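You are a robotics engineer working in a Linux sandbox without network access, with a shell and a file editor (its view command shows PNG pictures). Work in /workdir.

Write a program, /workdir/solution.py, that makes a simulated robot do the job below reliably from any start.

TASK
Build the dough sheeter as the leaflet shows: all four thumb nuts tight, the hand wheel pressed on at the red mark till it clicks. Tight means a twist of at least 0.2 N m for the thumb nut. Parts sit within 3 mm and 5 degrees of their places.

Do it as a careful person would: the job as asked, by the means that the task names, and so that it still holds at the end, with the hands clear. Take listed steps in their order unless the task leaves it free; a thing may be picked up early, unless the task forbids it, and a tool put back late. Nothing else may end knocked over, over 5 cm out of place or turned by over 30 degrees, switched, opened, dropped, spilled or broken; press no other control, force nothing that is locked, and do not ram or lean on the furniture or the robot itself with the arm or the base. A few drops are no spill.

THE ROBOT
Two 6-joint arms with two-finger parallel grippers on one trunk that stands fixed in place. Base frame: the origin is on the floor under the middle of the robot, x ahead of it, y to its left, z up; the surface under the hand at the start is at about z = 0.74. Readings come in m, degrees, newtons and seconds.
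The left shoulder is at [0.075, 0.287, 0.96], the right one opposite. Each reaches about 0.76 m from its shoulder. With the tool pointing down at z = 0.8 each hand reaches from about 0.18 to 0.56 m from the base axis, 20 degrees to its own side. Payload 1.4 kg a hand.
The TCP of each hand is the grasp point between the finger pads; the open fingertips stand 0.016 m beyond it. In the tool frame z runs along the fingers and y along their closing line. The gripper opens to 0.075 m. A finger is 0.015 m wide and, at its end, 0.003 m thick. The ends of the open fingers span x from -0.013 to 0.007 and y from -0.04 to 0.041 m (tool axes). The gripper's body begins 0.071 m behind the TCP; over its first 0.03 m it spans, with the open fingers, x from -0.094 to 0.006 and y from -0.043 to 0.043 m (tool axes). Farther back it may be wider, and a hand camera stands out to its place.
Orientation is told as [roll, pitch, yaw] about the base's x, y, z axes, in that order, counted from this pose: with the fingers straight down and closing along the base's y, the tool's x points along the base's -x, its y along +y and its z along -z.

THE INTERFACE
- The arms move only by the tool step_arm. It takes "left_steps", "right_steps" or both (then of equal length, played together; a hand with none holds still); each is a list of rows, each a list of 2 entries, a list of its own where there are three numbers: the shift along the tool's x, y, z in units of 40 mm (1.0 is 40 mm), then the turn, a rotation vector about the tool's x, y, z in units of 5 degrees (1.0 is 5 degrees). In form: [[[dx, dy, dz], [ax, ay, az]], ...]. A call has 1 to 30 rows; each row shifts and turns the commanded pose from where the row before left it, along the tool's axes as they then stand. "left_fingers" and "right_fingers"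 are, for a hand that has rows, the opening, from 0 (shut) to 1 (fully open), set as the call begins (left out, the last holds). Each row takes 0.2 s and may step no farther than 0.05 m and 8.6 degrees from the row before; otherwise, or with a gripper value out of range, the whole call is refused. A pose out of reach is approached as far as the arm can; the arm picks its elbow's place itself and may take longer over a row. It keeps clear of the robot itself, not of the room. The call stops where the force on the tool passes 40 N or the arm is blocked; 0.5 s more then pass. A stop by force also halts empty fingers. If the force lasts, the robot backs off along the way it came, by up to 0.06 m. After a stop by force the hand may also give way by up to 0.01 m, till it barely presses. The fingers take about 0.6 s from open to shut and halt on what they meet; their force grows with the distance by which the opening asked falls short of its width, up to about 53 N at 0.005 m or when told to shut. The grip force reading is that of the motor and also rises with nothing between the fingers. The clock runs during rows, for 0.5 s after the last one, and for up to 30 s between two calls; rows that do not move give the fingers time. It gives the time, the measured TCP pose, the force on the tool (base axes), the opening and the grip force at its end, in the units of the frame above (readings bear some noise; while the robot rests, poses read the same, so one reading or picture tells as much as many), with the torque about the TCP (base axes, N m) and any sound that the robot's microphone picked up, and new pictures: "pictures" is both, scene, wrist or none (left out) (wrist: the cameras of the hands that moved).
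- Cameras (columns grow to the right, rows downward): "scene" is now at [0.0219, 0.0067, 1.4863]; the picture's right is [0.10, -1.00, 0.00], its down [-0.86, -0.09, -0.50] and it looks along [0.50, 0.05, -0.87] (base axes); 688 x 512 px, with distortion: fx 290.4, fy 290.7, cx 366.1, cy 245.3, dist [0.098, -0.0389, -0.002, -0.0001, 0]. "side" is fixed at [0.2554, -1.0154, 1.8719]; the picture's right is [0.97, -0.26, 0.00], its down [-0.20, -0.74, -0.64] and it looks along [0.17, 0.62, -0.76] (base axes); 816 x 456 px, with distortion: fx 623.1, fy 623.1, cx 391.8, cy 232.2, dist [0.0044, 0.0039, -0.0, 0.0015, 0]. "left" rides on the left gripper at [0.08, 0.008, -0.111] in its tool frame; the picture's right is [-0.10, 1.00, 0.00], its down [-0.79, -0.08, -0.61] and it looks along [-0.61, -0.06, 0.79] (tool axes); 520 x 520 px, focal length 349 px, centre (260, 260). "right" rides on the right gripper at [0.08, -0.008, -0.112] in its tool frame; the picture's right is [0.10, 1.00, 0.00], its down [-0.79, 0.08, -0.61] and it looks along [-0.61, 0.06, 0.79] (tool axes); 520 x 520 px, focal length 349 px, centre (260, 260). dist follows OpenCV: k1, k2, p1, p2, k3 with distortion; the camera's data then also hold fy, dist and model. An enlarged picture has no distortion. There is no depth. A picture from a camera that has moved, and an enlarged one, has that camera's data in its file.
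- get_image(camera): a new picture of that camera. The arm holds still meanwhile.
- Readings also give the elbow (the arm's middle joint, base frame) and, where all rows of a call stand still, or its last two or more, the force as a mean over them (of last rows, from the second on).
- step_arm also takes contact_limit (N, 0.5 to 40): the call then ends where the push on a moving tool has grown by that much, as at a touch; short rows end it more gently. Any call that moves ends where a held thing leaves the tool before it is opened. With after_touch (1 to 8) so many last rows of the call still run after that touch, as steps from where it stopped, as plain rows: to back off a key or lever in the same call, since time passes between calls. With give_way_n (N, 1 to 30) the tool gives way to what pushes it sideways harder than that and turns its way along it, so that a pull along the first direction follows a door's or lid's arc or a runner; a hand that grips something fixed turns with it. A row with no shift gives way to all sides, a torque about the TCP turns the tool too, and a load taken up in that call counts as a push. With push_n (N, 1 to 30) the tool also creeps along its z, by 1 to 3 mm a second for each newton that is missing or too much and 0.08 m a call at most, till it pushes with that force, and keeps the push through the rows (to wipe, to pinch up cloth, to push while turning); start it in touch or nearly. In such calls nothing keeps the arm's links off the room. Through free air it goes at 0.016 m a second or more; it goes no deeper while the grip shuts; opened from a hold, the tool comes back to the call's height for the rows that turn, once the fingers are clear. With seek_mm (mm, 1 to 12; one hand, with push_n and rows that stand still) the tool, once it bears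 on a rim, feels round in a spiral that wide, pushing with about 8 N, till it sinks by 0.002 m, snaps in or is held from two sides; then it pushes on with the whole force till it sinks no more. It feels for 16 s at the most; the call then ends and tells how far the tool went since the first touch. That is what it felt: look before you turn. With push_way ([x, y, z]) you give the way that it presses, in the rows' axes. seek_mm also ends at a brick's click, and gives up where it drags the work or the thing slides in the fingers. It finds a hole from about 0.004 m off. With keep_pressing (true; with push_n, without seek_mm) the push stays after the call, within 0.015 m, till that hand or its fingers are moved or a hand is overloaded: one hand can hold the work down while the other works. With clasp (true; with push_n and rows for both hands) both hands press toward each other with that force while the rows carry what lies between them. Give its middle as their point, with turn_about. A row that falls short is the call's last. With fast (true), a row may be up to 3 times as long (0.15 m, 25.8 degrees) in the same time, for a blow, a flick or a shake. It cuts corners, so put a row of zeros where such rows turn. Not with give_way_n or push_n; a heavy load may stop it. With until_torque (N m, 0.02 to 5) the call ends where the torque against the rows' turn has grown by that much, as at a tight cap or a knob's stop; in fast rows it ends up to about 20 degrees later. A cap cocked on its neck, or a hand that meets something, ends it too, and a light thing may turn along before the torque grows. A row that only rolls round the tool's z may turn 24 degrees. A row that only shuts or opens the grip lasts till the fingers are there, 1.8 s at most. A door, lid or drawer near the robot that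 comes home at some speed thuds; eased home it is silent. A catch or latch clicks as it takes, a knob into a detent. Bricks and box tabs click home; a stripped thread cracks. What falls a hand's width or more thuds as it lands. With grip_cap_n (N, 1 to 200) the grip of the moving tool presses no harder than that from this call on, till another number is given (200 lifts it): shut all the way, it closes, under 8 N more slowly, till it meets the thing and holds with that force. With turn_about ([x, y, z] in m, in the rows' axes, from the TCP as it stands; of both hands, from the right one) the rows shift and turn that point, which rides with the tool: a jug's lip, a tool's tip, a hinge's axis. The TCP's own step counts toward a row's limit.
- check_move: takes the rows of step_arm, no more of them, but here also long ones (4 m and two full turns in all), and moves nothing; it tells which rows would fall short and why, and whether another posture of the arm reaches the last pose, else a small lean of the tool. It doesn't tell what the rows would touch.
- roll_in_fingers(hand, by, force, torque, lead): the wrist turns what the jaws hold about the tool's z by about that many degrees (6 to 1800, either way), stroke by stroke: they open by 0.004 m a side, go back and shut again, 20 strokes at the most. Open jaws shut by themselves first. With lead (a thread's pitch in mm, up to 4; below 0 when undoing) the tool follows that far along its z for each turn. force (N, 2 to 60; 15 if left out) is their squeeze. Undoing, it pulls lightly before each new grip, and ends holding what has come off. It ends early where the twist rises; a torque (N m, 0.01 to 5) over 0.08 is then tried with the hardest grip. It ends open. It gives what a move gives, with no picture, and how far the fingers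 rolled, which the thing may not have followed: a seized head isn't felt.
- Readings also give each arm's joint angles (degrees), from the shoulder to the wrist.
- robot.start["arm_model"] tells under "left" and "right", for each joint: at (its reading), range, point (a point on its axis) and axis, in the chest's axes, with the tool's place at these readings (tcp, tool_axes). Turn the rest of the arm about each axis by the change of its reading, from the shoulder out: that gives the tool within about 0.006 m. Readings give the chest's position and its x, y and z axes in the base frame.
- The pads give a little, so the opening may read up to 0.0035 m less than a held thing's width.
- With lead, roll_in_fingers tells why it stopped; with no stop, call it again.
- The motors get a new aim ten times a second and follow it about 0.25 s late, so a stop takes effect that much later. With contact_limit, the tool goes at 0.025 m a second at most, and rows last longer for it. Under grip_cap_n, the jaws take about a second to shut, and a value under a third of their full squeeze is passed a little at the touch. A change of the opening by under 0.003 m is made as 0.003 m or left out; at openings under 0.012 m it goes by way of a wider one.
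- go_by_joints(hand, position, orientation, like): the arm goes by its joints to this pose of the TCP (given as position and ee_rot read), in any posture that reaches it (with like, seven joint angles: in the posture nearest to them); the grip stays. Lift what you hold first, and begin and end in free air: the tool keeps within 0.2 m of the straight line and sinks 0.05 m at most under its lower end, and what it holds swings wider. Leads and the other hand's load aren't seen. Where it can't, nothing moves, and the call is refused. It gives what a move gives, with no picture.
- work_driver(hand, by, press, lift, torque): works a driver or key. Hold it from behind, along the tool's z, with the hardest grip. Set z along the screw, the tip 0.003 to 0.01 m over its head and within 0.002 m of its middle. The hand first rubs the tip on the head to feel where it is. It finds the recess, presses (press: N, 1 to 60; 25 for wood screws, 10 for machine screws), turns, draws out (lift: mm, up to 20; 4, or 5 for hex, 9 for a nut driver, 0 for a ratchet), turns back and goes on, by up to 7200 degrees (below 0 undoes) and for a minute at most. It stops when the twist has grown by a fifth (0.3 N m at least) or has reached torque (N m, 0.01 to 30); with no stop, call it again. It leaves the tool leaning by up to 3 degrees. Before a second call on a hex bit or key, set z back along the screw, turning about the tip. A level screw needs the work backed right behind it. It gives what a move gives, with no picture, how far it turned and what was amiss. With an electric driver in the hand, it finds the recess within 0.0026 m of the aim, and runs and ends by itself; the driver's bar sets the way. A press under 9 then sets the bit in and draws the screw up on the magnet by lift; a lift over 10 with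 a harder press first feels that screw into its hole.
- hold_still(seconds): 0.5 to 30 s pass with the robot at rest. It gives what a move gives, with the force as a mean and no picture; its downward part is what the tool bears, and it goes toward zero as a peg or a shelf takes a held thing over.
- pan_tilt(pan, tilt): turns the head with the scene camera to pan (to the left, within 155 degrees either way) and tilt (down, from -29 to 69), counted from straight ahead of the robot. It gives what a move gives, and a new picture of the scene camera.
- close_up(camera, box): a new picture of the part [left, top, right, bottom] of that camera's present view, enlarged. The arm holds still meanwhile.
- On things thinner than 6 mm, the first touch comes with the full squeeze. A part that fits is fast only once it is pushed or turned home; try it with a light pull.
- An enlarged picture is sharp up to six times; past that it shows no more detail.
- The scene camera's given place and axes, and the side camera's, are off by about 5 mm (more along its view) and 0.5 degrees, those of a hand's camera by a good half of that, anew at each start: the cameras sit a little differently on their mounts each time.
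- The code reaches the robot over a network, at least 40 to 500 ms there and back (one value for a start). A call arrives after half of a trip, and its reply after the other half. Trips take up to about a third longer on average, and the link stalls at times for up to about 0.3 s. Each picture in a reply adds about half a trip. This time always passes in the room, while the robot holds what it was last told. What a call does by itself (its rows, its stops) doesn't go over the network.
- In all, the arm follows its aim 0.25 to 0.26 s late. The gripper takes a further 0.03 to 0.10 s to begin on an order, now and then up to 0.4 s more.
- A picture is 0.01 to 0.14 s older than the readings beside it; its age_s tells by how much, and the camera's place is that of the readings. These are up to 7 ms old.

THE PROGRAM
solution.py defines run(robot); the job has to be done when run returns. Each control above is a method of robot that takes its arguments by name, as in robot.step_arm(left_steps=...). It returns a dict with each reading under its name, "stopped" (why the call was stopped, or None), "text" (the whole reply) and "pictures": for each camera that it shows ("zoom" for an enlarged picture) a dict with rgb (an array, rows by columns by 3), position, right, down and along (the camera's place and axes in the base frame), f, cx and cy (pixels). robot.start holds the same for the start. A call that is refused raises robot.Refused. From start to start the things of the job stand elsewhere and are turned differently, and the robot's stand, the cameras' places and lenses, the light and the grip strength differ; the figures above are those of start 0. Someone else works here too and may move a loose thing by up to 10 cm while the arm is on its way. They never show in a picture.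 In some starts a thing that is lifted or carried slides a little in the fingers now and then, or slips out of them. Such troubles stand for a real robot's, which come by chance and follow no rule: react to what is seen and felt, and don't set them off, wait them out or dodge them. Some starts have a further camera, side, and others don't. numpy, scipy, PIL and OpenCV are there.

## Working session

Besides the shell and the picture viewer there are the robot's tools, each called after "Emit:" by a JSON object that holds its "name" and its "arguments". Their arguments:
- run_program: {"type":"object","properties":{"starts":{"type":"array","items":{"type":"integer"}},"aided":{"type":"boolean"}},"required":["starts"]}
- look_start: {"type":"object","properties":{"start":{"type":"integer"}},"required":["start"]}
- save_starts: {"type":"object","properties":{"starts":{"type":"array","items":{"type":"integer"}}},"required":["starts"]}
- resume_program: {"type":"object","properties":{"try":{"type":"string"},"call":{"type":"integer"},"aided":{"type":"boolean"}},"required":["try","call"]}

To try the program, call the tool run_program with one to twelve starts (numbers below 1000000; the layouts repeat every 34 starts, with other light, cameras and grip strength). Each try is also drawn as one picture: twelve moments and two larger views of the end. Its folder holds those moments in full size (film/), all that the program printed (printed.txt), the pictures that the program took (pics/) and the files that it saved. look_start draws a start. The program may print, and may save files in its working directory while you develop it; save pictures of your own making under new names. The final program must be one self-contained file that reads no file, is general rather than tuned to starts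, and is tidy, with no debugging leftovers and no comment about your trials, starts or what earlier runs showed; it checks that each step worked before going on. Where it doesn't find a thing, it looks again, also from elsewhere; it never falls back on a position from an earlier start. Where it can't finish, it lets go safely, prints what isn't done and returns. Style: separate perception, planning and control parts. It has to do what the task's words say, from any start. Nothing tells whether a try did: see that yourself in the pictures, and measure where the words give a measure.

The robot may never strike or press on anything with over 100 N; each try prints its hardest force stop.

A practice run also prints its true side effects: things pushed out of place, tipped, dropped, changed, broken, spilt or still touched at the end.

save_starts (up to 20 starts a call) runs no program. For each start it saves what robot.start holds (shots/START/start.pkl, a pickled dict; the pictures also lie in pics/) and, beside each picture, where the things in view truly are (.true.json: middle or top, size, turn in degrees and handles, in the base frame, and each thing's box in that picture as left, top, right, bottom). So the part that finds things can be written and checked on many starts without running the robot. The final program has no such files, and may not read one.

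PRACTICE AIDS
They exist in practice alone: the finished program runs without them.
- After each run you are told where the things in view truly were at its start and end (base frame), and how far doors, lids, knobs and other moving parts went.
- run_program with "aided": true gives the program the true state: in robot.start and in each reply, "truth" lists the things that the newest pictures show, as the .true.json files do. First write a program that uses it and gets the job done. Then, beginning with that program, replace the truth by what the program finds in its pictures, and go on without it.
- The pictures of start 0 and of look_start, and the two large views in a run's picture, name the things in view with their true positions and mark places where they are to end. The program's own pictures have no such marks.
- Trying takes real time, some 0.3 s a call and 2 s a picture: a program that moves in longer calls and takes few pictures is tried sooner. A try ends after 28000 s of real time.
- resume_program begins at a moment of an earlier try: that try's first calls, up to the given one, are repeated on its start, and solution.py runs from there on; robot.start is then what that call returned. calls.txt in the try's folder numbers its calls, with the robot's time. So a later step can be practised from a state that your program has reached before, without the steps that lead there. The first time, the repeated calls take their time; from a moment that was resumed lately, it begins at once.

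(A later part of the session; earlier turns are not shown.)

```bash
cd /workdir; cat src/f_track.py src/h_control.py
```

```text
# ======================================================================================
# Perception: keeping track of the hands and the parts
# ======================================================================================

class ArmModel:
    """Where a tool truly is for given readings: a Kalman filter over the arm's errors, fed by the hand camera.

    The errors are: joint offsets (6), joint play (6), shift (3) and tilt (2) of the arm's root, twist of the tool (6).
    """

    PLAY = np.array([0.002, 0.002, 0.002, 0.003, 0.003, 0.005])
    SIZES = np.r_[[0.022] * 6, PLAY, 0.012, 0.012, 0.006, [0.013] * 2, [0.0005] * 3, [0.003] * 3]

    def __init__(self, hand):
        self.hand = hand
        self.errors, self.covariance = np.zeros(len(self.SIZES)), np.diag(self.SIZES ** 2)

    @property
    def offsets(self):
        return self.errors[:6] + self.errors[6:12]

    @property
    def root(self):
        at = frame(arm_root(self.hand))
        return at @ twist_pose(np.r_[self.errors[12:17], 0]) @ inverse(at)

    def chain(self, q):
        chain, root = arm_chain(self.hand, q + self.offsets), self.root
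        return Chain(root @ chain.tool @ twist_pose(self.errors[17:]), carry(root, chain.pivots), chain.axes @ root[:3, :3].T)

    def true_pose(self, q, read):
        return self.chain(q).tool @ inverse(arm_chain(self.hand, q).tool) @ read

    def joints_for(self, poses):
        """Joint readings for true tool poses, and the room that is left there: 0 at a limit, 1 or more at ease."""
        poses = inverse(self.root) @ poses @ inverse(twist_pose(self.errors[17:]))
        q, stretch = arm_joints(self.hand, poses)
        q = q - self.offsets
        angle = np.minimum(np.minimum(q - JOINT_LOW, JOINT_HIGH - q).min(-1), INWARD_SWING + SIDE[self.hand] * q[..., 0])
        return q, np.minimum.reduce([angle / (15 * DEG), (stretch - MM) / (25 * MM), (body_clearance(poses) - 6 * MM) / (20 * MM)])

    def slopes(self, q, point):
        """How a frame at point that rides with the tool moves with each of the errors."""
        def turning(axes, about):
            return np.hstack([np.cross(axes, point - about), axes])

        chain = self.chain(q)
        joints, tool = turning(chain.axes, chain.pivots), chain.tool[:3, :3].T
        return np.vstack([joints, joints, np.eye(6)[:3], turning(np.eye(3)[:2], chain.pivots[0]),
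                          np.hstack([tool, 0 * tool]), turning(tool, chain.tool[:3, 3])]).T

    def doubt(self, q, point):
        slopes = self.slopes(q, point)
        return slopes @ self.covariance @ slopes.T + np.diag(np.r_[[0.2 * MM] * 3, [0.04 * DEG] * 3] ** 2)

    def travel(self, angles):
        """The play of a joint is forgotten as that joint moves."""
        keep = np.ones(len(self.SIZES))
        keep[6:12] = np.exp(-np.abs(angles) / (25 * DEG) - 0.01)
        self.errors *= keep
        self.covariance = self.covariance * np.outer(keep, keep) + np.diag((1 - keep ** 2) * self.SIZES ** 2)

    def loosen(self, by):
        """Admits that the arm may be bent by that many times its usual play."""
        self.covariance[6:12, 6:12] += np.diag((by * self.PLAY) ** 2)

    def learn(self, q, expected, seen, covariance):
        before = self.doubt(q, expected[:3, 3])
        gain = self.covariance @ self.slopes(q, expected[:3, 3]).T @ np.linalg.inv(before)
        self.errors += gain @ twist_between(expected, seen)
        self.covariance -= gain @ (before - covariance) @ gain.T


class Part:
    def __init__(self, kind, pose):
        self.kind, self.shape, self.pose = kind, SHAPES[kind], pose
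        self.state = 'loose'  # or 'held', 'mounted', 'lost'
        self.failures = []

    @property
    def body(self):
        return self.shape, self.pose

    @property
    def at(self):
        return self.pose[:3, 3]


class World:
    """All that stands on the table, as last seen."""

    def __init__(self, outline):
        self.outline, self.parts = outline, []

    def add(self, kind, pose):
        self.parts.append(Part(kind, pose))
        return self.parts[-1]

    def of_kind(self, kind, state=None):
        return [part for part in self.parts if part.kind == kind and state in (None, part.state)]

    @property
    def base(self):
        return self.of_kind('base')[0]

    def standing(self, but=None):
        return [part for part in self.parts if part.state in ('loose', 'mounted') and part is not but]

    def missing(self):
        """For each kind that is not all there, how many parts are wanting."""
        counts = {kind: count - sum(part.state != 'lost' for part in self.of_kind(kind)) for kind, count in KIT.items()}
        return {kind: count for kind, count in counts.items() if count > 0}


def take_stock(world, views):
    """Checks the loose parts against views of the head camera and looks for the missing ones; gives the views' error."""
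    survey = Survey(views)
    if world.outline is None:
        world.outline = survey.outline
    for part in world.standing():
        view = survey.best_view(part.at)
        hits, counts = view.agreement([part.body], [other.body for other in world.standing(but=part)], 3)
        if part.state == 'loose' and part.kind in KIT and part.kind != 'base' and hits[0] < 0.55 * (counts[0] - 10):
            part.state = 'lost'
        else:
            survey.strike_out(*part.body)
    known = world.standing()
    leaflet = None if world.of_kind('leaflet') else survey.find_leaflet()
    if leaflet is not None:
        world.add('leaflet', leaflet)
    for kind, count in world.missing().items():
        for pose in survey.find(kind, count, [part.body for part in world.standing() if part.kind != 'cradle']):
            part = min(world.of_kind(kind, 'lost'), key=lambda p: np.linalg.norm(p.at - pose[:3, 3]), default=None)
            part = part or world.add(kind, pose)
            part.pose, part.state = pose, 'loose'
    parts = world.standing()
    if not parts:
        return np.eye(4)
    slack = [np.zeros(6) if part in known else (0.01, 0.01, 0.01, 0.03, 0.03, 0.03) if part.kind == 'leaflet'
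             else (0.01, 0.01, 0, 0, 0, 0.05) for part in parts]
    fit = fit_edges(views, [part.body for part in parts], (), views[0].pose, [0.005] * 3 + [0.009] * 3, slack, spreads=(3, 2, 1.3))
    for part, pose in zip(parts, fit.poses):
        part.pose = pose
    rollers = world.of_kind('plain', 'loose') + world.of_kind('drive', 'loose')
    if len(rollers) == 2 and not world.of_kind('cradle'):
        world.add('cradle', flat(*np.mean([roller.at[:2] for roller in rollers], 0), yaw_of(rollers[1].pose)))
    return fit.motion


SLACK = {'loose': (0.7 * MM, 0.7 * MM, 0.1 * MM, 0, 0, 0.5 * DEG), 'mounted': (0.3 * MM, 0.3 * MM, 0.2 * MM, 0, 0, 0.2 * DEG)}
FOCUS_SLACK = (1.5 * MM, 1.5 * MM, 0.2 * MM, 0, 0, 3 * DEG)
SMALL_SLIP = (MM, 0.4 * MM, MM, 0.5 * DEG, 1 * DEG, 0.5 * DEG)
FRESH_SLIP = (2 * MM, MM, 2 * MM, 3 * DEG, 4 * DEG, 3 * DEG)
WIDE_SLIP = (6 * MM, MM, 6 * MM, 2 * DEG, 15 * DEG, 2 * DEG)


def place_camera(view, parts, others, doubt, focus=None):
    """Corrects a view's pose, known within doubt, by the parts that it shows, and the pose of the part in focus.

    Afterwards view.shares tells how well each of these parts is borne out. Gives the fit, or None where there is none.
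    """
    pivot = frame(view.pose[:3, 3])
    counts = np.bincount(view.visible_edges([p.body for p in parts], others, 1500)[2], minlength=len(parts))
    parts = [part for part, count in zip(parts, counts) if count >= 10]
    if not parts:
        return None
    bodies = [part.body for part in parts]
    slack = [FOCUS_SLACK if part is focus else np.zeros(6) if part.kind == 'base' else SLACK[part.state] for part in parts]

    def attempt(start, spreads, widen):
        fit = fit_edges([view], bodies, others, pivot, doubt * widen, slack, start, spreads)
        hits, counts = view.agreement([(shape, fit.motion @ at) for (shape, _), at in zip(bodies, fit.poses)], others)
        return hits.sum() / (counts.sum() + 10), fit, hits / (counts + 2), counts

    blur = np.sqrt(np.trace(doubt[3:, 3:]))
    results = [attempt(None, (4, 2, 1.3), 1)]
    if results[0][0] < 0.7 or blur > 0.9 * DEG:
        results.append(attempt(None, (12, 8, 5, 3, 1.5), 2))
    if blur > 0.9 * DEG or max(result[0] for result in results) < 0.45:
        twists = twist_grid(*[None] * 3, *[(np.clip(3.5 * blur, 3 * DEG, 9 * DEG), 0.9 * DEG)] * 3)
        results += [attempt(start, (8, 8, 5, 3, 1.5), 2) for start in search_twist(view, bodies, others, pivot, twists, 4)]
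    share, fit, shares, counts = max(results, key=lambda result: result[0] + 0.03 * (result is results[0]))
    view.shares.update({part: s for part, s, count in zip(parts, shares, counts) if count >= 15})
    if share < 0.45:
        return None
    view.pose = inverse(fit.motion) @ view.pose
    if view.shares.get(focus, 0) > FOUND_SHARE:
        focus.pose = fit.poses[parts.index(focus)]
    return fit


def look_around(view, part, others):
    """Searches the surroundings of a loose part's expected place for a pose that the view bears out better."""
    expected, pivot = part.pose, frame(part.at)
    turns = None if part.kind == 'nut' else (55 * DEG, 3 * MM / np.linalg.norm(part.shape.high[:2]))
    twists = twist_grid(*[(42 * MM, 3 * MM)] * 2, None, None, None, turns)
    for start in search_twist(view, [part.body], others, pivot, twists, 4):
        sizes = (0.03, 0.03, 0, 0, 0, 0.6 * bool(turns))
        pose = fit_edges([view], [(part.shape, expected)], others, pivot, sizes, start=start).motion @ expected
        share = view.share([(part.shape, pose)], others)
        if share > max(view.shares.get(part, 0) + 0.05, FOUND_SHARE + 0.1) and not is_taken(pose, others):
            view.shares[part], part.pose = share, pose


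class HeadEye:
    """The head camera, whose error on its mount is learnt from the first survey."""

    DOUBT = np.diag(np.r_[[MM] * 3, [0.12 * DEG] * 3] ** 2)

    def __init__(self):
        self.whole, self.error = None, np.eye(4)

    def box(self, point, half):
        """The part of the present picture around a point, as wide as the angle half to either side."""
        half = max(half * self.whole.f, self.whole.size[0] / 12) * self.whole.size / self.whole.size[0]
        middle = np.clip(self.whole.project(point), half, self.whole.size - half)
        return [int(v) for v in np.r_[middle - half, middle + half]]

    def view(self, picture, chains=()):
        """An enlarged picture, blind where the arms are."""
        view = View(picture)
        view.pose = self.whole.given @ self.error @ inverse(self.whole.given) @ view.given
        mask = np.zeros(view.blind.shape, np.uint8)
        for hand, chain, opening in chains:
            points = hand_points(hand, int(opening / MM))
            x, y, z = points.T
            groups = [(z > -0.058) & (y > 0), (z > -0.058) & (y < 0), (z < -0.056) & (x < 0.01), (z < -0.09) & (x > 0.06)]
            lumps = [carry(chain.tool, points[group]) for group in groups]
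            lumps += [np.vstack([a + 0.05 * BALL, b + 0.05 * BALL]) for a, b in zip(chain.pivots[1:4], chain.pivots[2:5])]
            for lump in lumps:
                cv2.fillConvexPoly(mask, cv2.convexHull(np.clip(view.project(lump), -1e4, 1e4).astype(np.int32)), 1)
        view.blind = mask > 0
        return view

    def correct(self, motion):
        self.error = inverse(self.whole.given) @ inverse(motion) @ self.whole.given @ self.error


class HandEye:
    """A hand camera: from its pictures come its own true place, that of the part in the hand and those of the others."""

    def __init__(self, hand, model, start):
        self.hand, self.model = hand, model
        self.told = inverse(read_pose(hand, start)) @ View(start['pictures'][hand]).given
        self.mount = self.told

    def view(self, reading):
        view = View(reading['pictures'][self.hand])
        view.joints, view.opening = read_joints(self.hand, reading), reading[self.hand + '_gripper_width']
        view.pose = self.model.true_pose(view.joints, view.given @ inverse(self.told)) @ self.mount
        return view

    def calibrate(self, readings):
        """Finds how the camera sits on its mount from the outlines of the open fingers."""
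        views = [self.view(reading) for reading in readings]
        for view in views:
            view.pose = self.told
        fingers = [(finger_outlines(views[0].opening), np.eye(4))]
        starts = search_twist(views[0], fingers, (), self.told, twist_grid(*[(5 * MM, MM)] * 2, (9 * MM, 1.5 * MM), *[None] * 3), 2)
        fits = [fit_edges(views, fingers, (), self.told, (0.002, 0.002, 0.004, 0.004, 0.004, 0.004), start=start) for start in starts]
        best = max(fits, key=lambda fit: sum(view.share([(fingers[0][0], fit.motion)]) for view in views))
        self.mount = inverse(best.motion) @ self.told

    def hide_hand(self, view):
        def pixels(points):
            return np.rint(view.pixels(carry(inverse(self.mount), points))).astype(np.int32)

        mask = np.zeros(view.blind.shape, np.uint8)
        edge = pixels(SLIDE_EDGE)
        shapes = [pixels(finger) for finger in both_fingers(FINGER_OUTER[::-1] + FINGER_INNER + FINGER_ROOT, view.opening)]
        for shape in shapes + [np.vstack([edge, edge[::-1] + (0, 400)]).astype(np.int32)]:
            cv2.fillPoly(mask, [shape], 1)
        view.blind = cv2.dilate(mask, np.ones((7, 7))) > 0

    def locate(self, view, parts, others, focus=None):
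        """Finds the camera's place among the parts, and with it the place of the part in focus; tells if that worked."""
        expected = view.pose
        placing = place_camera(view, parts, others, self.model.doubt(view.joints, expected[:3, 3]), focus)
        if placing:
            self.model.learn(view.joints, expected, view.pose, placing.covariance)
        return placing is not None

    def weigh_grip(self, views, part, grip, others, sigma):
        """The pose of a held part in the tool's frame, starting from grip, and how well the pictures bear it out."""
        tool = views[0].pose @ inverse(self.mount)
        bodies, pivot = [(part.shape, tool @ grip)], tool @ frame((0, 0, 6 * MM))

        def attempt(start, sizes):
            pose = fit_edges(views, bodies, others, pivot, sizes, start=start, spreads=(4, 2, 1.3)).motion @ tool @ grip
            hits, counts = np.sum([view.agreement([(part.shape, pose)], others) for view in views], 0).ravel()
            return hits / (counts + 5), inverse(tool) @ pose

        results = [attempt(None, sigma)]
        if results[0][0] < 0.68:
            twists = twist_grid((9 * MM, 1.5 * MM), None, (9 * MM, 1.5 * MM), None, (21 * DEG, 1.5 * DEG), None)
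            for start in search_twist(views[0], bodies, others, pivot, twists, 2):
                share, found = attempt(start, WIDE_SLIP)
                results.append((share - 0.06, found))
        return max(results, key=lambda result: result[0])


# ======================================================================================
# Control: moving an arm to true poses
# ======================================================================================

class Setback(Exception):
    """A step did not go as planned."""


class Link:
    """The robot's controls, with its latest readings."""

    def __init__(self, robot):
        self.robot, self.reading, self.heard = robot, robot.start, ''

    def call(self, control, **arguments):
        try:
            reply = getattr(self.robot, control)(**arguments)
        except self.robot.Refused as refusal:
            raise Setback(f'{control} was refused: {refusal}')
        if 'left_position' in reply:
            self.reading = reply
        self.heard += str(reply.get('heard') or '')
        return reply


def rows_through(poses):
    steps = [inverse(a) @ b for a, b in zip(poses, poses[1:])]
    return [[(step[:3, 3] / 0.04).tolist(), (vector_of(step[:3, :3]) / (5 * DEG)).tolist()] for step in steps]


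STILL = [[0.0, 0.0, 0.0], [0.0, 0.0, 0.0]]


class Arm:
    def __init__(self, link, hand):
        self.link, self.hand = link, hand
        self.model = ArmModel(hand)
        self.eye = HandEye(hand, self.model, link.reading)
        self.part, self.grip, self.leg, self.calibrated = None, None, None, False

    def reads(self, name):
        return self.link.reading[f'{self.hand}_{name}']

    @property
    def joints(self):
        return read_joints(self.hand, self.link.reading)

    @property
    def pose(self):
        return self.model.true_pose(self.joints, read_pose(self.hand, self.link.reading))

    @property
    def opening(self):
        return self.reads('gripper_width')

    def step(self, rows, opening=None, **options):
        """Plays the rows; tells why they were stopped, if they were."""
        if opening is not None:
            options[self.hand + '_fingers'] = float(np.clip(opening / FULL_OPENING, 0, 1))
        for k in range(0, len(rows), 30):
            before = self.joints
            stopped = self.link.call('step_arm', **{self.hand + '_steps': rows[k:k + 30]}, **options)['stopped']
            self.model.travel(self.joints - before)
            if self.part and abs(self.opening - self.leg.grasp.width) > 5.5 * MM:
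                self.part.state, self.part.pose, self.part = 'lost', self.pose @ self.grip, None
                raise Setback('the part slipped out of the fingers')
            if stopped:
                return stopped
        return None

    def follow(self, q, pace, **options):
        """Goes along finely spaced joint angles, starting and stopping gently; pace is the share of the top speed."""
        poses = arm_chain(self.hand, q).tool
        lengths = np.r_[0, np.cumsum([max(shift / 0.04, turn / (7 * DEG), 1e-6) for shift, turn in map(gap_between, poses, poses[1:])])]
        count = int(np.ceil(lengths[-1] / pace))
        if count > 1:
            count += 2
        speeds = np.minimum(np.minimum(np.arange(count), np.arange(count)[::-1]) + 1, 3)
        marks = np.cumsum(speeds) / speeds.sum() * lengths[-1]
        q = np.column_stack([np.interp(marks, lengths, column) for column in q.T])
        return self.step(rows_through([read_pose(self.hand, self.link.reading), *arm_chain(self.hand, q).tool]), **options)

    def swing(self, waypoints, pace=0.9, **options):
        return self.follow(joint_path(waypoints, 2 * DEG), pace, **options)

    def glide(self, pose, pace=0.3, **options):
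        """Takes the tool straight to a true pose."""
        start = self.pose
        twist = twist_between(start, pose)
        q, room = self.model.joints_for(np.array([nudged(start, k * twist) for k in np.linspace(0, 1, 9)]))
        if room[-1] < -0.1:
            raise Setback('a pose is out of reach')
        return self.follow(q, pace, **options)

    def settle(self, pose, within=0.8 * MM, tries=3):
        """Glides to a pose and works off what the soft joints leave over."""
        for _ in range(tries):
            if is_near(self.pose, pose, within):
                return
            if self.glide(pose):
                raise Setback('the hand met something')

    def set_opening(self, opening, **options):
        return self.step([STILL], opening, **options)

    def nudge(self, shift, count=1, press=None, rests=0):
        """Shifts the commanded pose count times, whatever holds the tool back; with press, bears down meanwhile."""
        to_tool = self.pose[:3, :3].T
        options = {'push_n': press, 'push_way': (to_tool @ -UP).tolist()} if press else {}
        return self.step([[(to_tool @ shift / 0.04).tolist(), STILL[1]]] * count + [STILL] * rests, **options)

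    def wiggle(self, way, radius, twist=0.0):
        """Stirs the commanded pose across way in a widening spiral, turning it to and fro by twist, and brings it back."""
        sizes, phases = np.interp(np.arange(31), (0, 2, 26, 29), (0, 0.3, 1, 0)), np.arange(31) * 50 * DEG
        across = unit(np.cross(way, (0.6, 0, 0.8)))
        return self.step(rows_through([nudged(self.pose, size * np.r_[radius * rot_of(phase * way) @ across, twist * np.sin(0.62 * phase) * way])
                                       for size, phase in zip(sizes, phases)]))

    def twirl(self, poses, opening):
        """Opens or shuts the fingers, then shifts the commanded pose briskly as from one of the true poses to the next."""
        read = arm_chain(self.hand, self.model.joints_for(poses)[0]).tool
        return self.step([STILL] + rows_through(read), opening, fast=True)

    def turn_about(self, point, angle):
        """Turns the commanded pose a little about the upright through a point, and waits for the readings to settle."""
        turn = frame(point, rot_z(angle)) @ frame(-point)
        return self.step(rows_through([self.pose, turn @ self.pose]) + [STILL] * 2)
```

```bash
cd /workdir; cat src/g_plan.py
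```

```text
# ======================================================================================
# Planning: free space, grasps, and the way of a part to its seat
# ======================================================================================

class Terrain:
    """Height maps of what stands on the table, one for each of several margins."""

    CELL = 2 * MM
    CORNER, CELLS = np.array([-0.1, -0.9]), np.array([560, 930])
    MARGINS = np.array([0, 2, 4, 6, 10, 16]) * MM
    MARGIN_COSTS = np.array([4, 1.6, 0.7, 0.3, 0.1, 0])

    def __init__(self, parts):
        top = np.zeros(self.CELLS.prod(), np.float32)
        for part in parts:
            points = carry(part.pose, part.shape.skin)
            np.maximum.at(top, self.cells(points), points[:, 2].astype(np.float32))
        top, maps = top.reshape(self.CELLS), []
        for k in range(int(round(self.MARGINS[-1] / self.CELL)) + 1):
            if np.isclose(self.MARGINS, k * self.CELL).any():
                maps.append(top.ravel() + np.float32(k * self.CELL))
            top = cv2.dilate(top, cv2.getStructuringElement(cv2.MORPH_CROSS if k % 2 else cv2.MORPH_RECT, (3, 3)))
        self.maps = np.array(maps)

    def cells(self, points):
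        cell = np.clip(((points[..., :2] - self.CORNER) / self.CELL).astype(np.int32), 0, self.CELLS - 1)
        return cell[..., 0] * self.CELLS[1] + cell[..., 1]

    def lifts(self, points):
        """How far each set of points has to rise to keep each of the margins."""
        cells, heights = self.cells(points), points[..., 2].astype(np.float32)
        return np.stack([(top[cells] - heights).max(-1) for top in self.maps], -1)

    def hand_lifts(self, model, q, opening, load=None):
        """The same for an arm at sets of joint angles; only its fingers and its load may come near the table."""
        chain, hand = model.chain(q), hand_points(model.hand, int(round(opening / MM)))
        local = hand if load is None else np.vstack([hand, load])
        points = local @ chain.tool[:, :3, :3].transpose(0, 2, 1) + chain.tool[:, None, :3, 3]
        elbow, knuckle, centre = (chain.pivots[:, k] for k in (2, 3, 4))
        links = np.stack([centre, knuckle, (2 * knuckle + elbow) / 3, (knuckle + 2 * elbow) / 3], 1)
        links = (links[:, :, None] + 0.045 * BALL).reshape(len(q), -1, 3)
        lowest = np.minimum(points[:, :len(hand)][:, hand[:, 2] < -0.04, 2].min(1), links[..., 2].min(1))
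        return np.maximum(self.lifts(np.concatenate([points, links], 1)), TABLE_Z + 2 * MM + self.MARGINS - lowest[:, None])


def sparse_skin(shape):
    """A few hundred points spread over a shape."""
    return shape.skin[np.unique(np.rint(shape.skin / (7 * MM)), axis=0, return_index=True)[1]]


def joint_path(waypoints, step):
    pieces = [np.linspace(a, b, max(1, int(np.ceil(np.abs(b - a).max() / step))), endpoint=False)
              for a, b in zip(waypoints, waypoints[1:])]
    return np.vstack(pieces + [waypoints[-1]])


def plan_route(model, terrain, start, end, opening, load=None):
    """Joint waypoints from start to end; the arm swings up about its shoulder as far as it takes to stay clear."""
    def raised(q, angle):
        return np.clip(q + angle * DEG * np.array([0, -1, 0, 1, 0, 0]), JOINT_LOW + 3 * DEG, JOINT_HIGH - 3 * DEG) if angle else q

    def margins(q):
        level = (terrain.hand_lifts(model, q, opening, load) <= 0).sum(1)
        return np.r_[-MM, Terrain.MARGINS][level]

    ends = np.array([start, end])
    at_ends, places = margins(ends), model.chain(ends).tool[:, :3, 3]
    best = np.inf, None
    for a, b in sorted(itertools.product((0, 3, 6, 10, 15, 22, 32), repeat=2), key=lambda pair: sum(pair) + max(pair)):
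        waypoints = [start, raised(start, a), raised(end, b), end]
        q = joint_path(waypoints, 1.5 * DEG)
        tool = model.chain(q).tool
        away = np.linalg.norm(tool[:, None, :3, 3] - places, axis=2)
        wanted = np.minimum((at_ends + np.maximum(away - 0.015, 0) * 0.15).min(1), 10 * MM)
        kept = margins(q)
        short = (wanted - 1.9 * MM - kept).max() if (kept >= 0)[away.min(1) > 0.01].all() else np.inf
        if load is not None:
            heights = (load @ tool[:, 2, :3].T + tool[:, 2, 3]).min(0) - TABLE_Z
            short = max(short, (np.minimum(min(heights[0], heights[-1]) - MM, 12 * MM) - heights).max())
        if short <= 0:
            return waypoints
        best = min(best, (short, waypoints), key=lambda result: result[0])
    return best[1]


# A grasp: the tool's pose in the part's frame, the width between the pads, a cost, and whether it is firm enough to mount by.
Grasp = collections.namedtuple('Grasp', 'pose width cost firm')
FINGER_GAP, RELEASE_GAP = 14 * MM, 7 * MM
TILTS, STEEP_TILTS = (-20, -10, 0, 10, 18, 25, 31, 36, 41), (-45, -30, -10, 10, 25, 36, 41, 45)
PAD = np.array([(x, 0, z) for z in range(-20, 17) for x in range(int(np.interp(z, (-20, 1, 16), (-34, -17, -4))), 9)]) * MM


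def pinch(x, y, low, high, yaw, tilt):
    """The tool's pose with its lowest point at height low, and the middle of the pads' part below high over x, y (mm)."""
    rot = tool_turned(yaw * DEG, tilt * DEG)
    pad = PAD @ rot.T
    lowest = pad[:, 2].min()
    middle = pad[pad[:, 2] - lowest <= (high - low) * MM].mean(0)
    return frame((x * MM - middle[0], y * MM - middle[1], low * MM - lowest), rot)


@functools.lru_cache(None)
def grasps_of(kind):
    found = []

    def add(places, low, high, width, yaws=(0, 180), tilts=TILTS, firm=True, lean=0):
        for (x, y, cost), yaw, tilt in itertools.product(places, yaws, tilts):
            pose = frame(rot=rot_x(lean * DEG)) @ pinch(x, y, low, high, yaw, tilt)
            hand = hand_points('left', round(min(width + FINGER_GAP / MM, FULL_OPENING / MM)))
            if SHAPES[kind].distance(carry(pose, hand[hand[:, 2] < 0])).min() > 3 * MM:
                found.append(Grasp(pose, width * MM, cost + 0.4 * (tilt / 30) ** 2 + 0.6 * (lean / 30) ** 2, firm))

    if kind == 'block':
        add([(-16, 0, 0), (16, 0, 0), (-27, 0, 0.8), (27, 0, 0.8)], 20, 36, 24)
        add([(-24, 0, 1.5), (24, 0, 1.5)], 25, 36, 32.2, (-90, 90), STEEP_TILTS, firm=False)
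    elif kind in ('spacer', 'clamp'):
        add([(0, 0, 0), (-13, 0, 0.6), (13, 0, 0.6)], *((1.3, 8) if kind == 'spacer' else (3.5, 16)), 24)
    elif kind == 'board':
        add([(0, 0, 0), (-12, 0, 0.4), (12, 0, 0.4)], 1.3, 8, 58)
        for end in (-81, 81):
            add([(end, 0, 1), (end, -14, 1.5), (end, 14, 1.5)], 9.3, 18, 7.8, (-90, 90), STEEP_TILTS, firm=False)
    elif kind == 'guard':
        add([(0, 0, 0), (-15, 0, 0.6), (15, 0, 0.6)], 8, 27, 15.8)
    elif kind in ('plain', 'drive'):
        for lean in (-20, -10, 0, 10, 20):
            add([(0, 0, 0), (-12, 0, 0.6), (12, 0, 0.6)], -9, 5, 40, tilts=(-15, 0, 12, 22, 30), lean=lean)
    elif kind == 'nut':
        add([(0, 0, 0)], 3.5, 14, 26.2, (0,))
    elif kind == 'wheel':
        add([(0, 0, 0)], 12.5, 25, 27, range(0, 360, 15), (-30, -20, -10, 0, 10, 20, 30, 38))
    return found


def spins(axis, angles):
    return [frame(rot=turns_about(axis, a * DEG)) for a in angles]


# A seat: the poses on the base that a part may end in, the way (base axes) to where it waits before it goes in,
# how far above the seat it may be let go, to slide down the studs, and by which angles it may lean then.
Seat = collections.namedtuple('Seat', 'name kind poses entry drop leans')
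THREAD_LENGTH, THREAD_PITCH = 8 * MM, 1.25 * MM


def seat(name, kind, at, yaw, alike, entry, drop=0, leans=(0,)):
    pose = frame(np.array(at) * MM, rot_z(yaw * DEG))
    return Seat(name, kind, np.array([pose @ other for other in alike]), np.array(entry) * MM, drop * MM, np.array(leans))


def leaflet_steps():
    """The seats in the leaflet's order; the red mark lies on the base's -y side."""
    either = spins(2, (0, 180))
    rolled = spins(0, range(-40, 41, 10))

    def on_studs(name, kind, height, drop):
        return [seat(f'{name} {where}', kind, (0, side * STUD_Y, height), 0, either, (0, 0, STUD_TOP + 9 - height), drop)
                for side, where in ((1, 'away from the red mark'), (-1, 'at the red mark'))]

    upright = [frame(rot=rot_x(90 * DEG)) @ spin for spin in spins(2, range(-90, 270, 15))]
    return [*on_studs('lower bearing block', 'block', 12, 40),
            seat('plain roller', 'plain', (0, 0, 40), -90, [a @ b for a in either for b in rolled], (0, 0, 106)),
            *[seat(f'{where} dough board', 'board', (side * POST_X, 0, POST_TOP), 90, either, (0, 0, 24), 2, (0, -3, 3, -6, 6))
              for side, where in ((1, 'far'), (-1, 'near'))],
            *on_studs('gap spacer', 'spacer', 48, 32), *on_studs('upper bearing block', 'block', 56, 8),
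            seat('drive roller', 'drive', (0, 0, 84), -90, rolled, (0, 0, 62)),
            *on_studs('clamp bar', 'clamp', 92, 14),
            seat('roller guard', 'guard', (0, 0, 108), 90, either, (0, 0, 30)),
            *[seat(f'thumb nut {k + 1}', 'nut', (a * STUD_X, b * STUD_Y, 120), 0, spins(2, range(0, 360, 15)), (0, 0, 18), 2)
              for k, (a, b) in enumerate(((1, 1), (-1, -1), (1, -1), (-1, 1)))],
            seat('hand wheel', 'wheel', (0, -130, 84), 0, upright, (0, -32, 0))]


# One leg of a part's way: a hand takes it by a grasp and brings it to goal, its seat or else a spot on the table.
Leg = collections.namedtuple('Leg', 'cost hand grasp lying goal drop final')
LIFT = 35 * MM
ROOM = 0.12


class Planner:
    """Chooses hands and grasps for bringing one part to its seat, straight or by way of a free spot on the table."""

    def __init__(self, world, models, part):
        self.world, self.models, self.part = world, models, part
        self.terrain = Terrain(world.standing(but=part))
        self.grasps = grasps_of(part.kind)
        self.poses = np.array([grasp.pose for grasp in self.grasps])
        self.widths = np.array([grasp.width for grasp in self.grasps])
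        self.costs = np.array([grasp.cost for grasp in self.grasps])

    def reach_costs(self, hand, poses, *shifts, least=ROOM):
        room = np.minimum.reduce([self.models[hand].joints_for(poses + frame(shift) - np.eye(4))[1] for shift in ((0, 0, 0),) + shifts])
        return np.where(room > least, 2 * np.maximum(1 - room, 0) ** 3, np.inf)

    def crowd_costs(self, hand, poses, openings, drop=0.0):
        """What it costs to have the hand so near to other things, and how far above the poses it had best stop."""
        costs, drops = np.full(len(poses), np.inf), np.zeros(len(poses))
        q = self.models[hand].joints_for(poses)[0]
        openings = np.minimum(openings, FULL_OPENING)
        for opening in np.unique(openings):
            for rows in np.array_split(np.flatnonzero(openings == opening), len(poses) // 200 + 1):
                if len(rows):
                    lifts = np.maximum(self.terrain.hand_lifts(self.models[hand], q[rows], opening), 0)
                    each = np.where(lifts <= drop, Terrain.MARGIN_COSTS + lifts / 0.02, np.inf)
                    costs[rows], drops[rows] = each.min(1), lifts[np.arange(len(rows)), each.argmin(1)]
        return costs, drops

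    def picks(self, hand, lying):
        """For each grasp, the cost of taking the part where it lies so, and the part's pose that this goes by."""
        alike = lying @ np.array(spins(2, range(0, 360, 15) if self.part.kind == 'nut' else [0]))
        poses = alike[:, None] @ self.poses
        costs = self.reach_costs(hand, poses, LIFT * UP)
        k, g = np.nonzero(np.isfinite(costs))
        costs[k, g] += self.crowd_costs(hand, poses[k, g], self.widths[g] + FINGER_GAP)[0]
        return costs.min(0) + self.costs + self.grudges(hand), alike[costs.argmin(0)]

    def grudges(self, hand):
        """Extra costs for grasps like those that have failed on this part."""
        costs = np.zeros(len(self.poses))
        for failed in self.part.failures:
            if failed.hand == hand:
                costs += 0.5 + 2.5 * (np.abs(self.poses - failed.grasp.pose)[:, :3, :3].max((1, 2)) < 0.15)
        return costs

    def mounts(self, hand, seat):
        """For each grasp, the cost of mounting the part by it, the pose that it gets, and the height to let it go at."""
        goals = (self.world.base.pose @ seat.poses[:, None] @ np.array(spins(0, seat.leans))).reshape(-1, 4, 4)
        poses = goals[:, None] @ self.poses
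        costs, drops = self.reach_costs(hand, poses, self.world.base.pose[:3, :3] @ seat.entry), np.zeros(poses.shape[:2])
        costs += np.tile(0.3 * np.abs(seat.leans), len(seat.poses))[:, None]
        costs[:, [not grasp.firm for grasp in self.grasps]] = np.inf
        k, g = np.nonzero(np.isfinite(costs))
        crowd, drops[k, g] = self.crowd_costs(hand, poses[k, g], self.widths[g] + RELEASE_GAP, seat.drop)
        costs[k, g] += crowd
        best = costs.argmin(0)
        return costs.min(0), goals[best], drops[best, np.arange(len(best))]

    def free_spots(self):
        """Poses on the table at which the part would lie well clear of other things and of the table's edge."""
        places = [(x, y) for x in np.arange(0.2, 0.66, 0.02) for y in np.arange(-0.5, 0.72, 0.02)
                  if cv2.pointPolygonTest(self.world.outline, (x, y), True) > 0.025 + np.abs(self.part.shape.high[:2]).min()]
        spots = np.array([flat(x, y, yaw) for x, y in places for yaw in np.arange(0, 360, 22.5) * DEG])
        skin = sparse_skin(self.part.shape)
        skin = skin[skin[:, 2] < skin[:, 2].min() + 4 * MM]
        points = skin @ spots[:, :3, :3].transpose(0, 2, 1) + spots[:, None, :3, 3]
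        clear = (self.terrain.maps[-2][self.terrain.cells(points)] < TABLE_Z).all(1)
        edge = np.array([cv2.pointPolygonTest(self.world.outline, tuple(map(float, spot[:2, 3] + way * spot[:2, 0])), True)
                         for spot in spots[clear] for way in (self.part.shape.low[0], self.part.shape.high[0])])
        return spots[clear][edge.reshape(-1, 2).min(1) > 0.015]

    def spot_costs(self, spots, usable, count=10):
        """Rough costs of each spot with the best few grasps of each hand, as (hand, grasp number, costs over the spots)."""
        return [(hand, g, self.reach_costs(hand, spots @ self.poses[g], LIFT * UP) + costs[g])
                for hand, costs in usable.items() for g in np.argsort(costs)[:count] if np.isfinite(costs[g])]

    def refine(self, spots, options):
        """The best of the options at each spot, now with regard to the things around it."""
        costs = np.array([option[2] for option in options])
        for row, (hand, g, _) in zip(costs, options):
            rows = np.flatnonzero(np.isfinite(row))
            row[rows] += self.crowd_costs(hand, spots[rows] @ self.poses[g], np.full(len(rows), self.widths[g] + FINGER_GAP))[0]
        return costs.min(0), costs.argmin(0)

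    def by_way_of_table(self, picks, mounts):
        spots = self.free_spots()
        first = self.spot_costs(spots, {hand: pick[0] for hand, pick in picks.items()})
        second = self.spot_costs(spots, {hand: mount[0] + self.costs for hand, mount in mounts.items()})
        if not first or not second:
            return None
        rough = np.min([o[2] for o in first], 0) + np.min([o[2] for o in second], 0)
        way = 1.5 * np.linalg.norm(spots[:, :2, 3] - self.part.at[:2], axis=1)
        tight = np.array([(top[self.terrain.cells(spots[:, :3, 3])] > TABLE_Z) for top in self.terrain.maps]).mean(0)
        order = np.argsort(rough + way + tight)[:np.isfinite(rough).sum()]
        rows = np.r_[order[:40], thinned(order[40:], 80)].astype(int)
        if not len(rows):
            return None
        (there, choice), (onward, _) = (self.refine(spots[rows], [(h, g, c[rows]) for h, g, c in side]) for side in (first, second))
        best = np.argmin(there + onward + way[rows])
        hand, g, _ = first[choice[best]]
        return Leg(there[best] + onward[best] + way[rows][best] + 2, hand, self.grasps[g], picks[hand][1][g], spots[rows[best]], 0, False)

    def next_leg(self, seat):
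        """The first leg of the best way to the seat, or None where no hand can take the part."""
        picks = {hand: self.picks(hand, self.part.pose) for hand in SIDE}
        mounts = {hand: self.mounts(hand, seat) for hand in SIDE}
        legs = []
        for hand in SIDE:
            (take, lying), (put, goals, drops) = picks[hand], mounts[hand]
            g = np.argmin(take + put)
            legs.append(Leg(take[g] + put[g], hand, self.grasps[g], lying[g], goals[g], drops[g], True))
        least = min((mount[0] + self.costs).min() for mount in mounts.values()) + min(pick[0].min() for pick in picks.values())
        if min(leg.cost for leg in legs) > least + 2.5 and self.part.kind not in ('plain', 'drive'):
            legs.append(self.by_way_of_table(picks, mounts))
        return min((leg for leg in legs if leg and np.isfinite(leg.cost)), key=lambda leg: leg.cost, default=None)


# A stroke for screwing: the hand, the tool's pose on the nut at its start, and the angle by which it then turns clockwise.
Stroke = collections.namedtuple('Stroke', 'cost hand start angle')
NUT_OPENING, NUT_PINCH = 36 * MM, 24.4 * MM


def plan_stroke(planner, top, preferred):
    """The longest easy stroke with which a hand can turn the planner's nut down its stud, from the point top."""
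    step, strokes = 10, []
    yaws = np.array(spins(2, range(0, -360, -step)))
    for hand, grasp in itertools.product(SIDE, planner.grasps):
        poses = frame(top - THREAD_LENGTH * UP) @ yaws @ grasp.pose
        costs = planner.reach_costs(hand, poses, (THREAD_LENGTH + 0.015) * UP)
        rows = np.flatnonzero(np.isfinite(costs))
        costs[rows] += planner.crowd_costs(hand, poses[rows], np.full(len(rows), NUT_OPENING))[0]
        costs = np.tile(costs, 2)
        for first, count in itertools.product(rows, range(4, 21, 2)):
            cost = costs[first:first + count + 1].max() + grasp.cost + 150 / (count * step) + 0.3 * (hand != preferred)
            strokes.append(Stroke(cost, hand, yaws[first] @ grasp.pose, count * step * DEG))
    return min((stroke for stroke in strokes if np.isfinite(stroke.cost)), key=lambda stroke: stroke.cost, default=None)


# A pull: the shut fingers are set down behind an edge of a part or on its top, with the tool at start, pressed down
# with a force and drawn along way; the part is then expected at goal.
Pull = collections.namedtuple('Pull', 'cost hand start press way goal')
PULL_STEP, PULL_STEPS = 10 * MM, 10
HOOK_PRESS, TOP_PRESS = 3, 8


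def catches_on(planner, hand):
    """The ways in which the shut fingers can catch the planner's part: cost, tool pose, press, direction, point caught."""
    part, own = planner.part, Terrain([planner.part])
    skin = carry(part.pose, sparse_skin(part.shape))
    low, high = skin[:, :2].min(0) - 0.025, skin[:, :2].max(0) + 0.025
    tips = np.array([(x, y, TABLE_Z) for x in np.arange(low[0], high[0], 4 * MM) for y in np.arange(low[1], high[1], 4 * MM)])
    tips = thinned(tips[own.maps[-1][own.cells(tips)] > TABLE_Z], 1000)
    tops = own.maps[0][own.cells(tips[:, None] + 6 * MM * BALL)]
    fingers = hand_points(hand, 0)[hand_points(hand, 0)[:, 2] > -0.03]
    outward = np.arctan2(*(part.at - arm_root(hand))[1::-1])
    for out, roll in itertools.product((15, 35, 44, 50, 54), (-95, 95)):
        rot = rot_z(outward) @ rot_y(-out * DEG) @ rot_z(roll * DEG) @ TOOL_DOWN
        points = fingers @ rot.T
        tip = points[points[:, 2] < points[:, 2].min() + 1.5 * MM].mean(0)
        points = tips[:, None] + points - tip
        rest = np.maximum(own.lifts(points)[:, 1] - Terrain.MARGINS[1], 0)
        points[..., 2] += rest[:, None]
        poses = frames(tips - tip + rest[:, None] * UP, rot)
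        costs = 0.3 * planner.reach_costs(hand, poses, least=0)
        on_top = (np.abs(tops - TABLE_Z - rest[:, None]).max(1) < MM) & (out <= 50)
        for turn in range(-180, 180, 30) if out < 20 else range(-45, 46, 15):
            way, across = rot_z(outward + np.pi + turn * DEG)[:, :2].T
            moved = [points + 0.01 * way + side * across for side in (0, -5 * MM, 5 * MM)]
            bites = [own.maps[0][own.cells(p)] - p[..., 2] for p in moved]
            hooked = np.min([bite.max(1) for bite in bites], 0) > 3.5 * MM
            for k in np.flatnonzero(np.isfinite(costs) & hooked):
                yield costs[k] + 0.2 * abs(np.sin(turn * DEG)), poses[k], HOOK_PRESS, way, moved[0][k][bites[0][k] > MM].mean(0)
            for k in np.flatnonzero(np.isfinite(costs) & on_top & ~hooked & (turn == 0)):
                yield costs[k] + 1.5, poses[k], TOP_PRESS, way, tips[k]


def trailing(part, ways, catches):
    """The poses that a part takes step by step when it is drawn along the table by each of these points."""
    skin = carry(part.pose, sparse_skin(part.shape))
    centre = skin.mean(0)
    spread = np.linalg.norm((skin - centre)[:, :2], axis=1).mean() ** 2
    places, yaws, poses = np.tile(centre, (len(ways), 1)), np.zeros(len(ways)), []
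    for _ in range(PULL_STEPS):
        levers = np.cross(UP, np.einsum('nij,nj->ni', turns_about(2, yaws), catches - centre))
        offside = (levers * ways).sum(1)
        turns = PULL_STEP * (offside - np.clip(offside, -3 * MM, 3 * MM)) / (spread + (levers ** 2).sum(1))
        places, yaws = places + PULL_STEP * ways - turns[:, None] * levers, yaws + turns
        poses.append(frames(places, turns_about(2, yaws)) @ shifted(part.pose, -centre))
    return np.stack(poses, 1)


def plan_pull(planner):
    """The pull that best brings the planner's part to where a hand can take it."""
    part, terrain, pulls = planner.part, planner.terrain, []
    skin = thinned(sparse_skin(part.shape), 120)

    def crowding(poses):
        points = skin @ np.swapaxes(poses[..., :3, :3], -1, -2) + poses[..., None, :3, 3]
        return (terrain.lifts(points) > 0).mean(-1)

    for hand in SIDE:
        catches = thinned(np.array(list(catches_on(planner, hand)), object), 400)
        if not len(catches):
            continue
        ease, starts, presses, ways, points = (np.array(list(column)) for column in catches.T)
        goals = trailing(part, ways, points)
        turned = np.abs(np.arctan2(*np.moveaxis((goals @ inverse(part.pose))[..., 1::-1, 0], -1, 0)))
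        crowd = crowding(goals)
        blocked = np.logical_or.accumulate((crowd > max(crowding(part.pose), 0.5)) | (turned > 50 * DEG), 1)
        k, n = np.nonzero(~blocked & (np.arange(PULL_STEPS) > 0))
        room = np.max([model.joints_for(goals[k, n, None] @ thinned(planner.poses, 40))[1].max(1) for model in planner.models.values()], 0)
        costs = ease[k] - np.minimum(room, 1.2) + 1.5 * crowd[k, n] + 0.06 * n + 0.5 * turned[k, n]
        order = np.argsort(costs)
        for best in np.r_[order[:25], thinned(order[25:len(order) // 2], 45)].astype(int):
            way = ways[k[best]] * PULL_STEP * (n[best] + 1)
            path = np.array([shifted(starts[k[best]], share * way + 3 * MM * UP) for share in np.linspace(0, 1, 5)])
            cost = planner.reach_costs(hand, path[-1:], least=0)[0]
            if np.isfinite(cost):
                cost = costs[best] + 0.5 * planner.crowd_costs(hand, path, np.zeros(len(path)))[0].max()
            if np.isfinite(cost):
                cost += 0.4 * min(7, *(planner.picks(other, goals[k[best], n[best]])[0].min() for other in SIDE))
            pulls.append(Pull(cost, hand, starts[k[best]], int(presses[k[best]]), way, goals[k[best], n[best]]))
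    return min((pull for pull in pulls if np.isfinite(pull.cost)), key=lambda pull: pull.cost, default=None)
```

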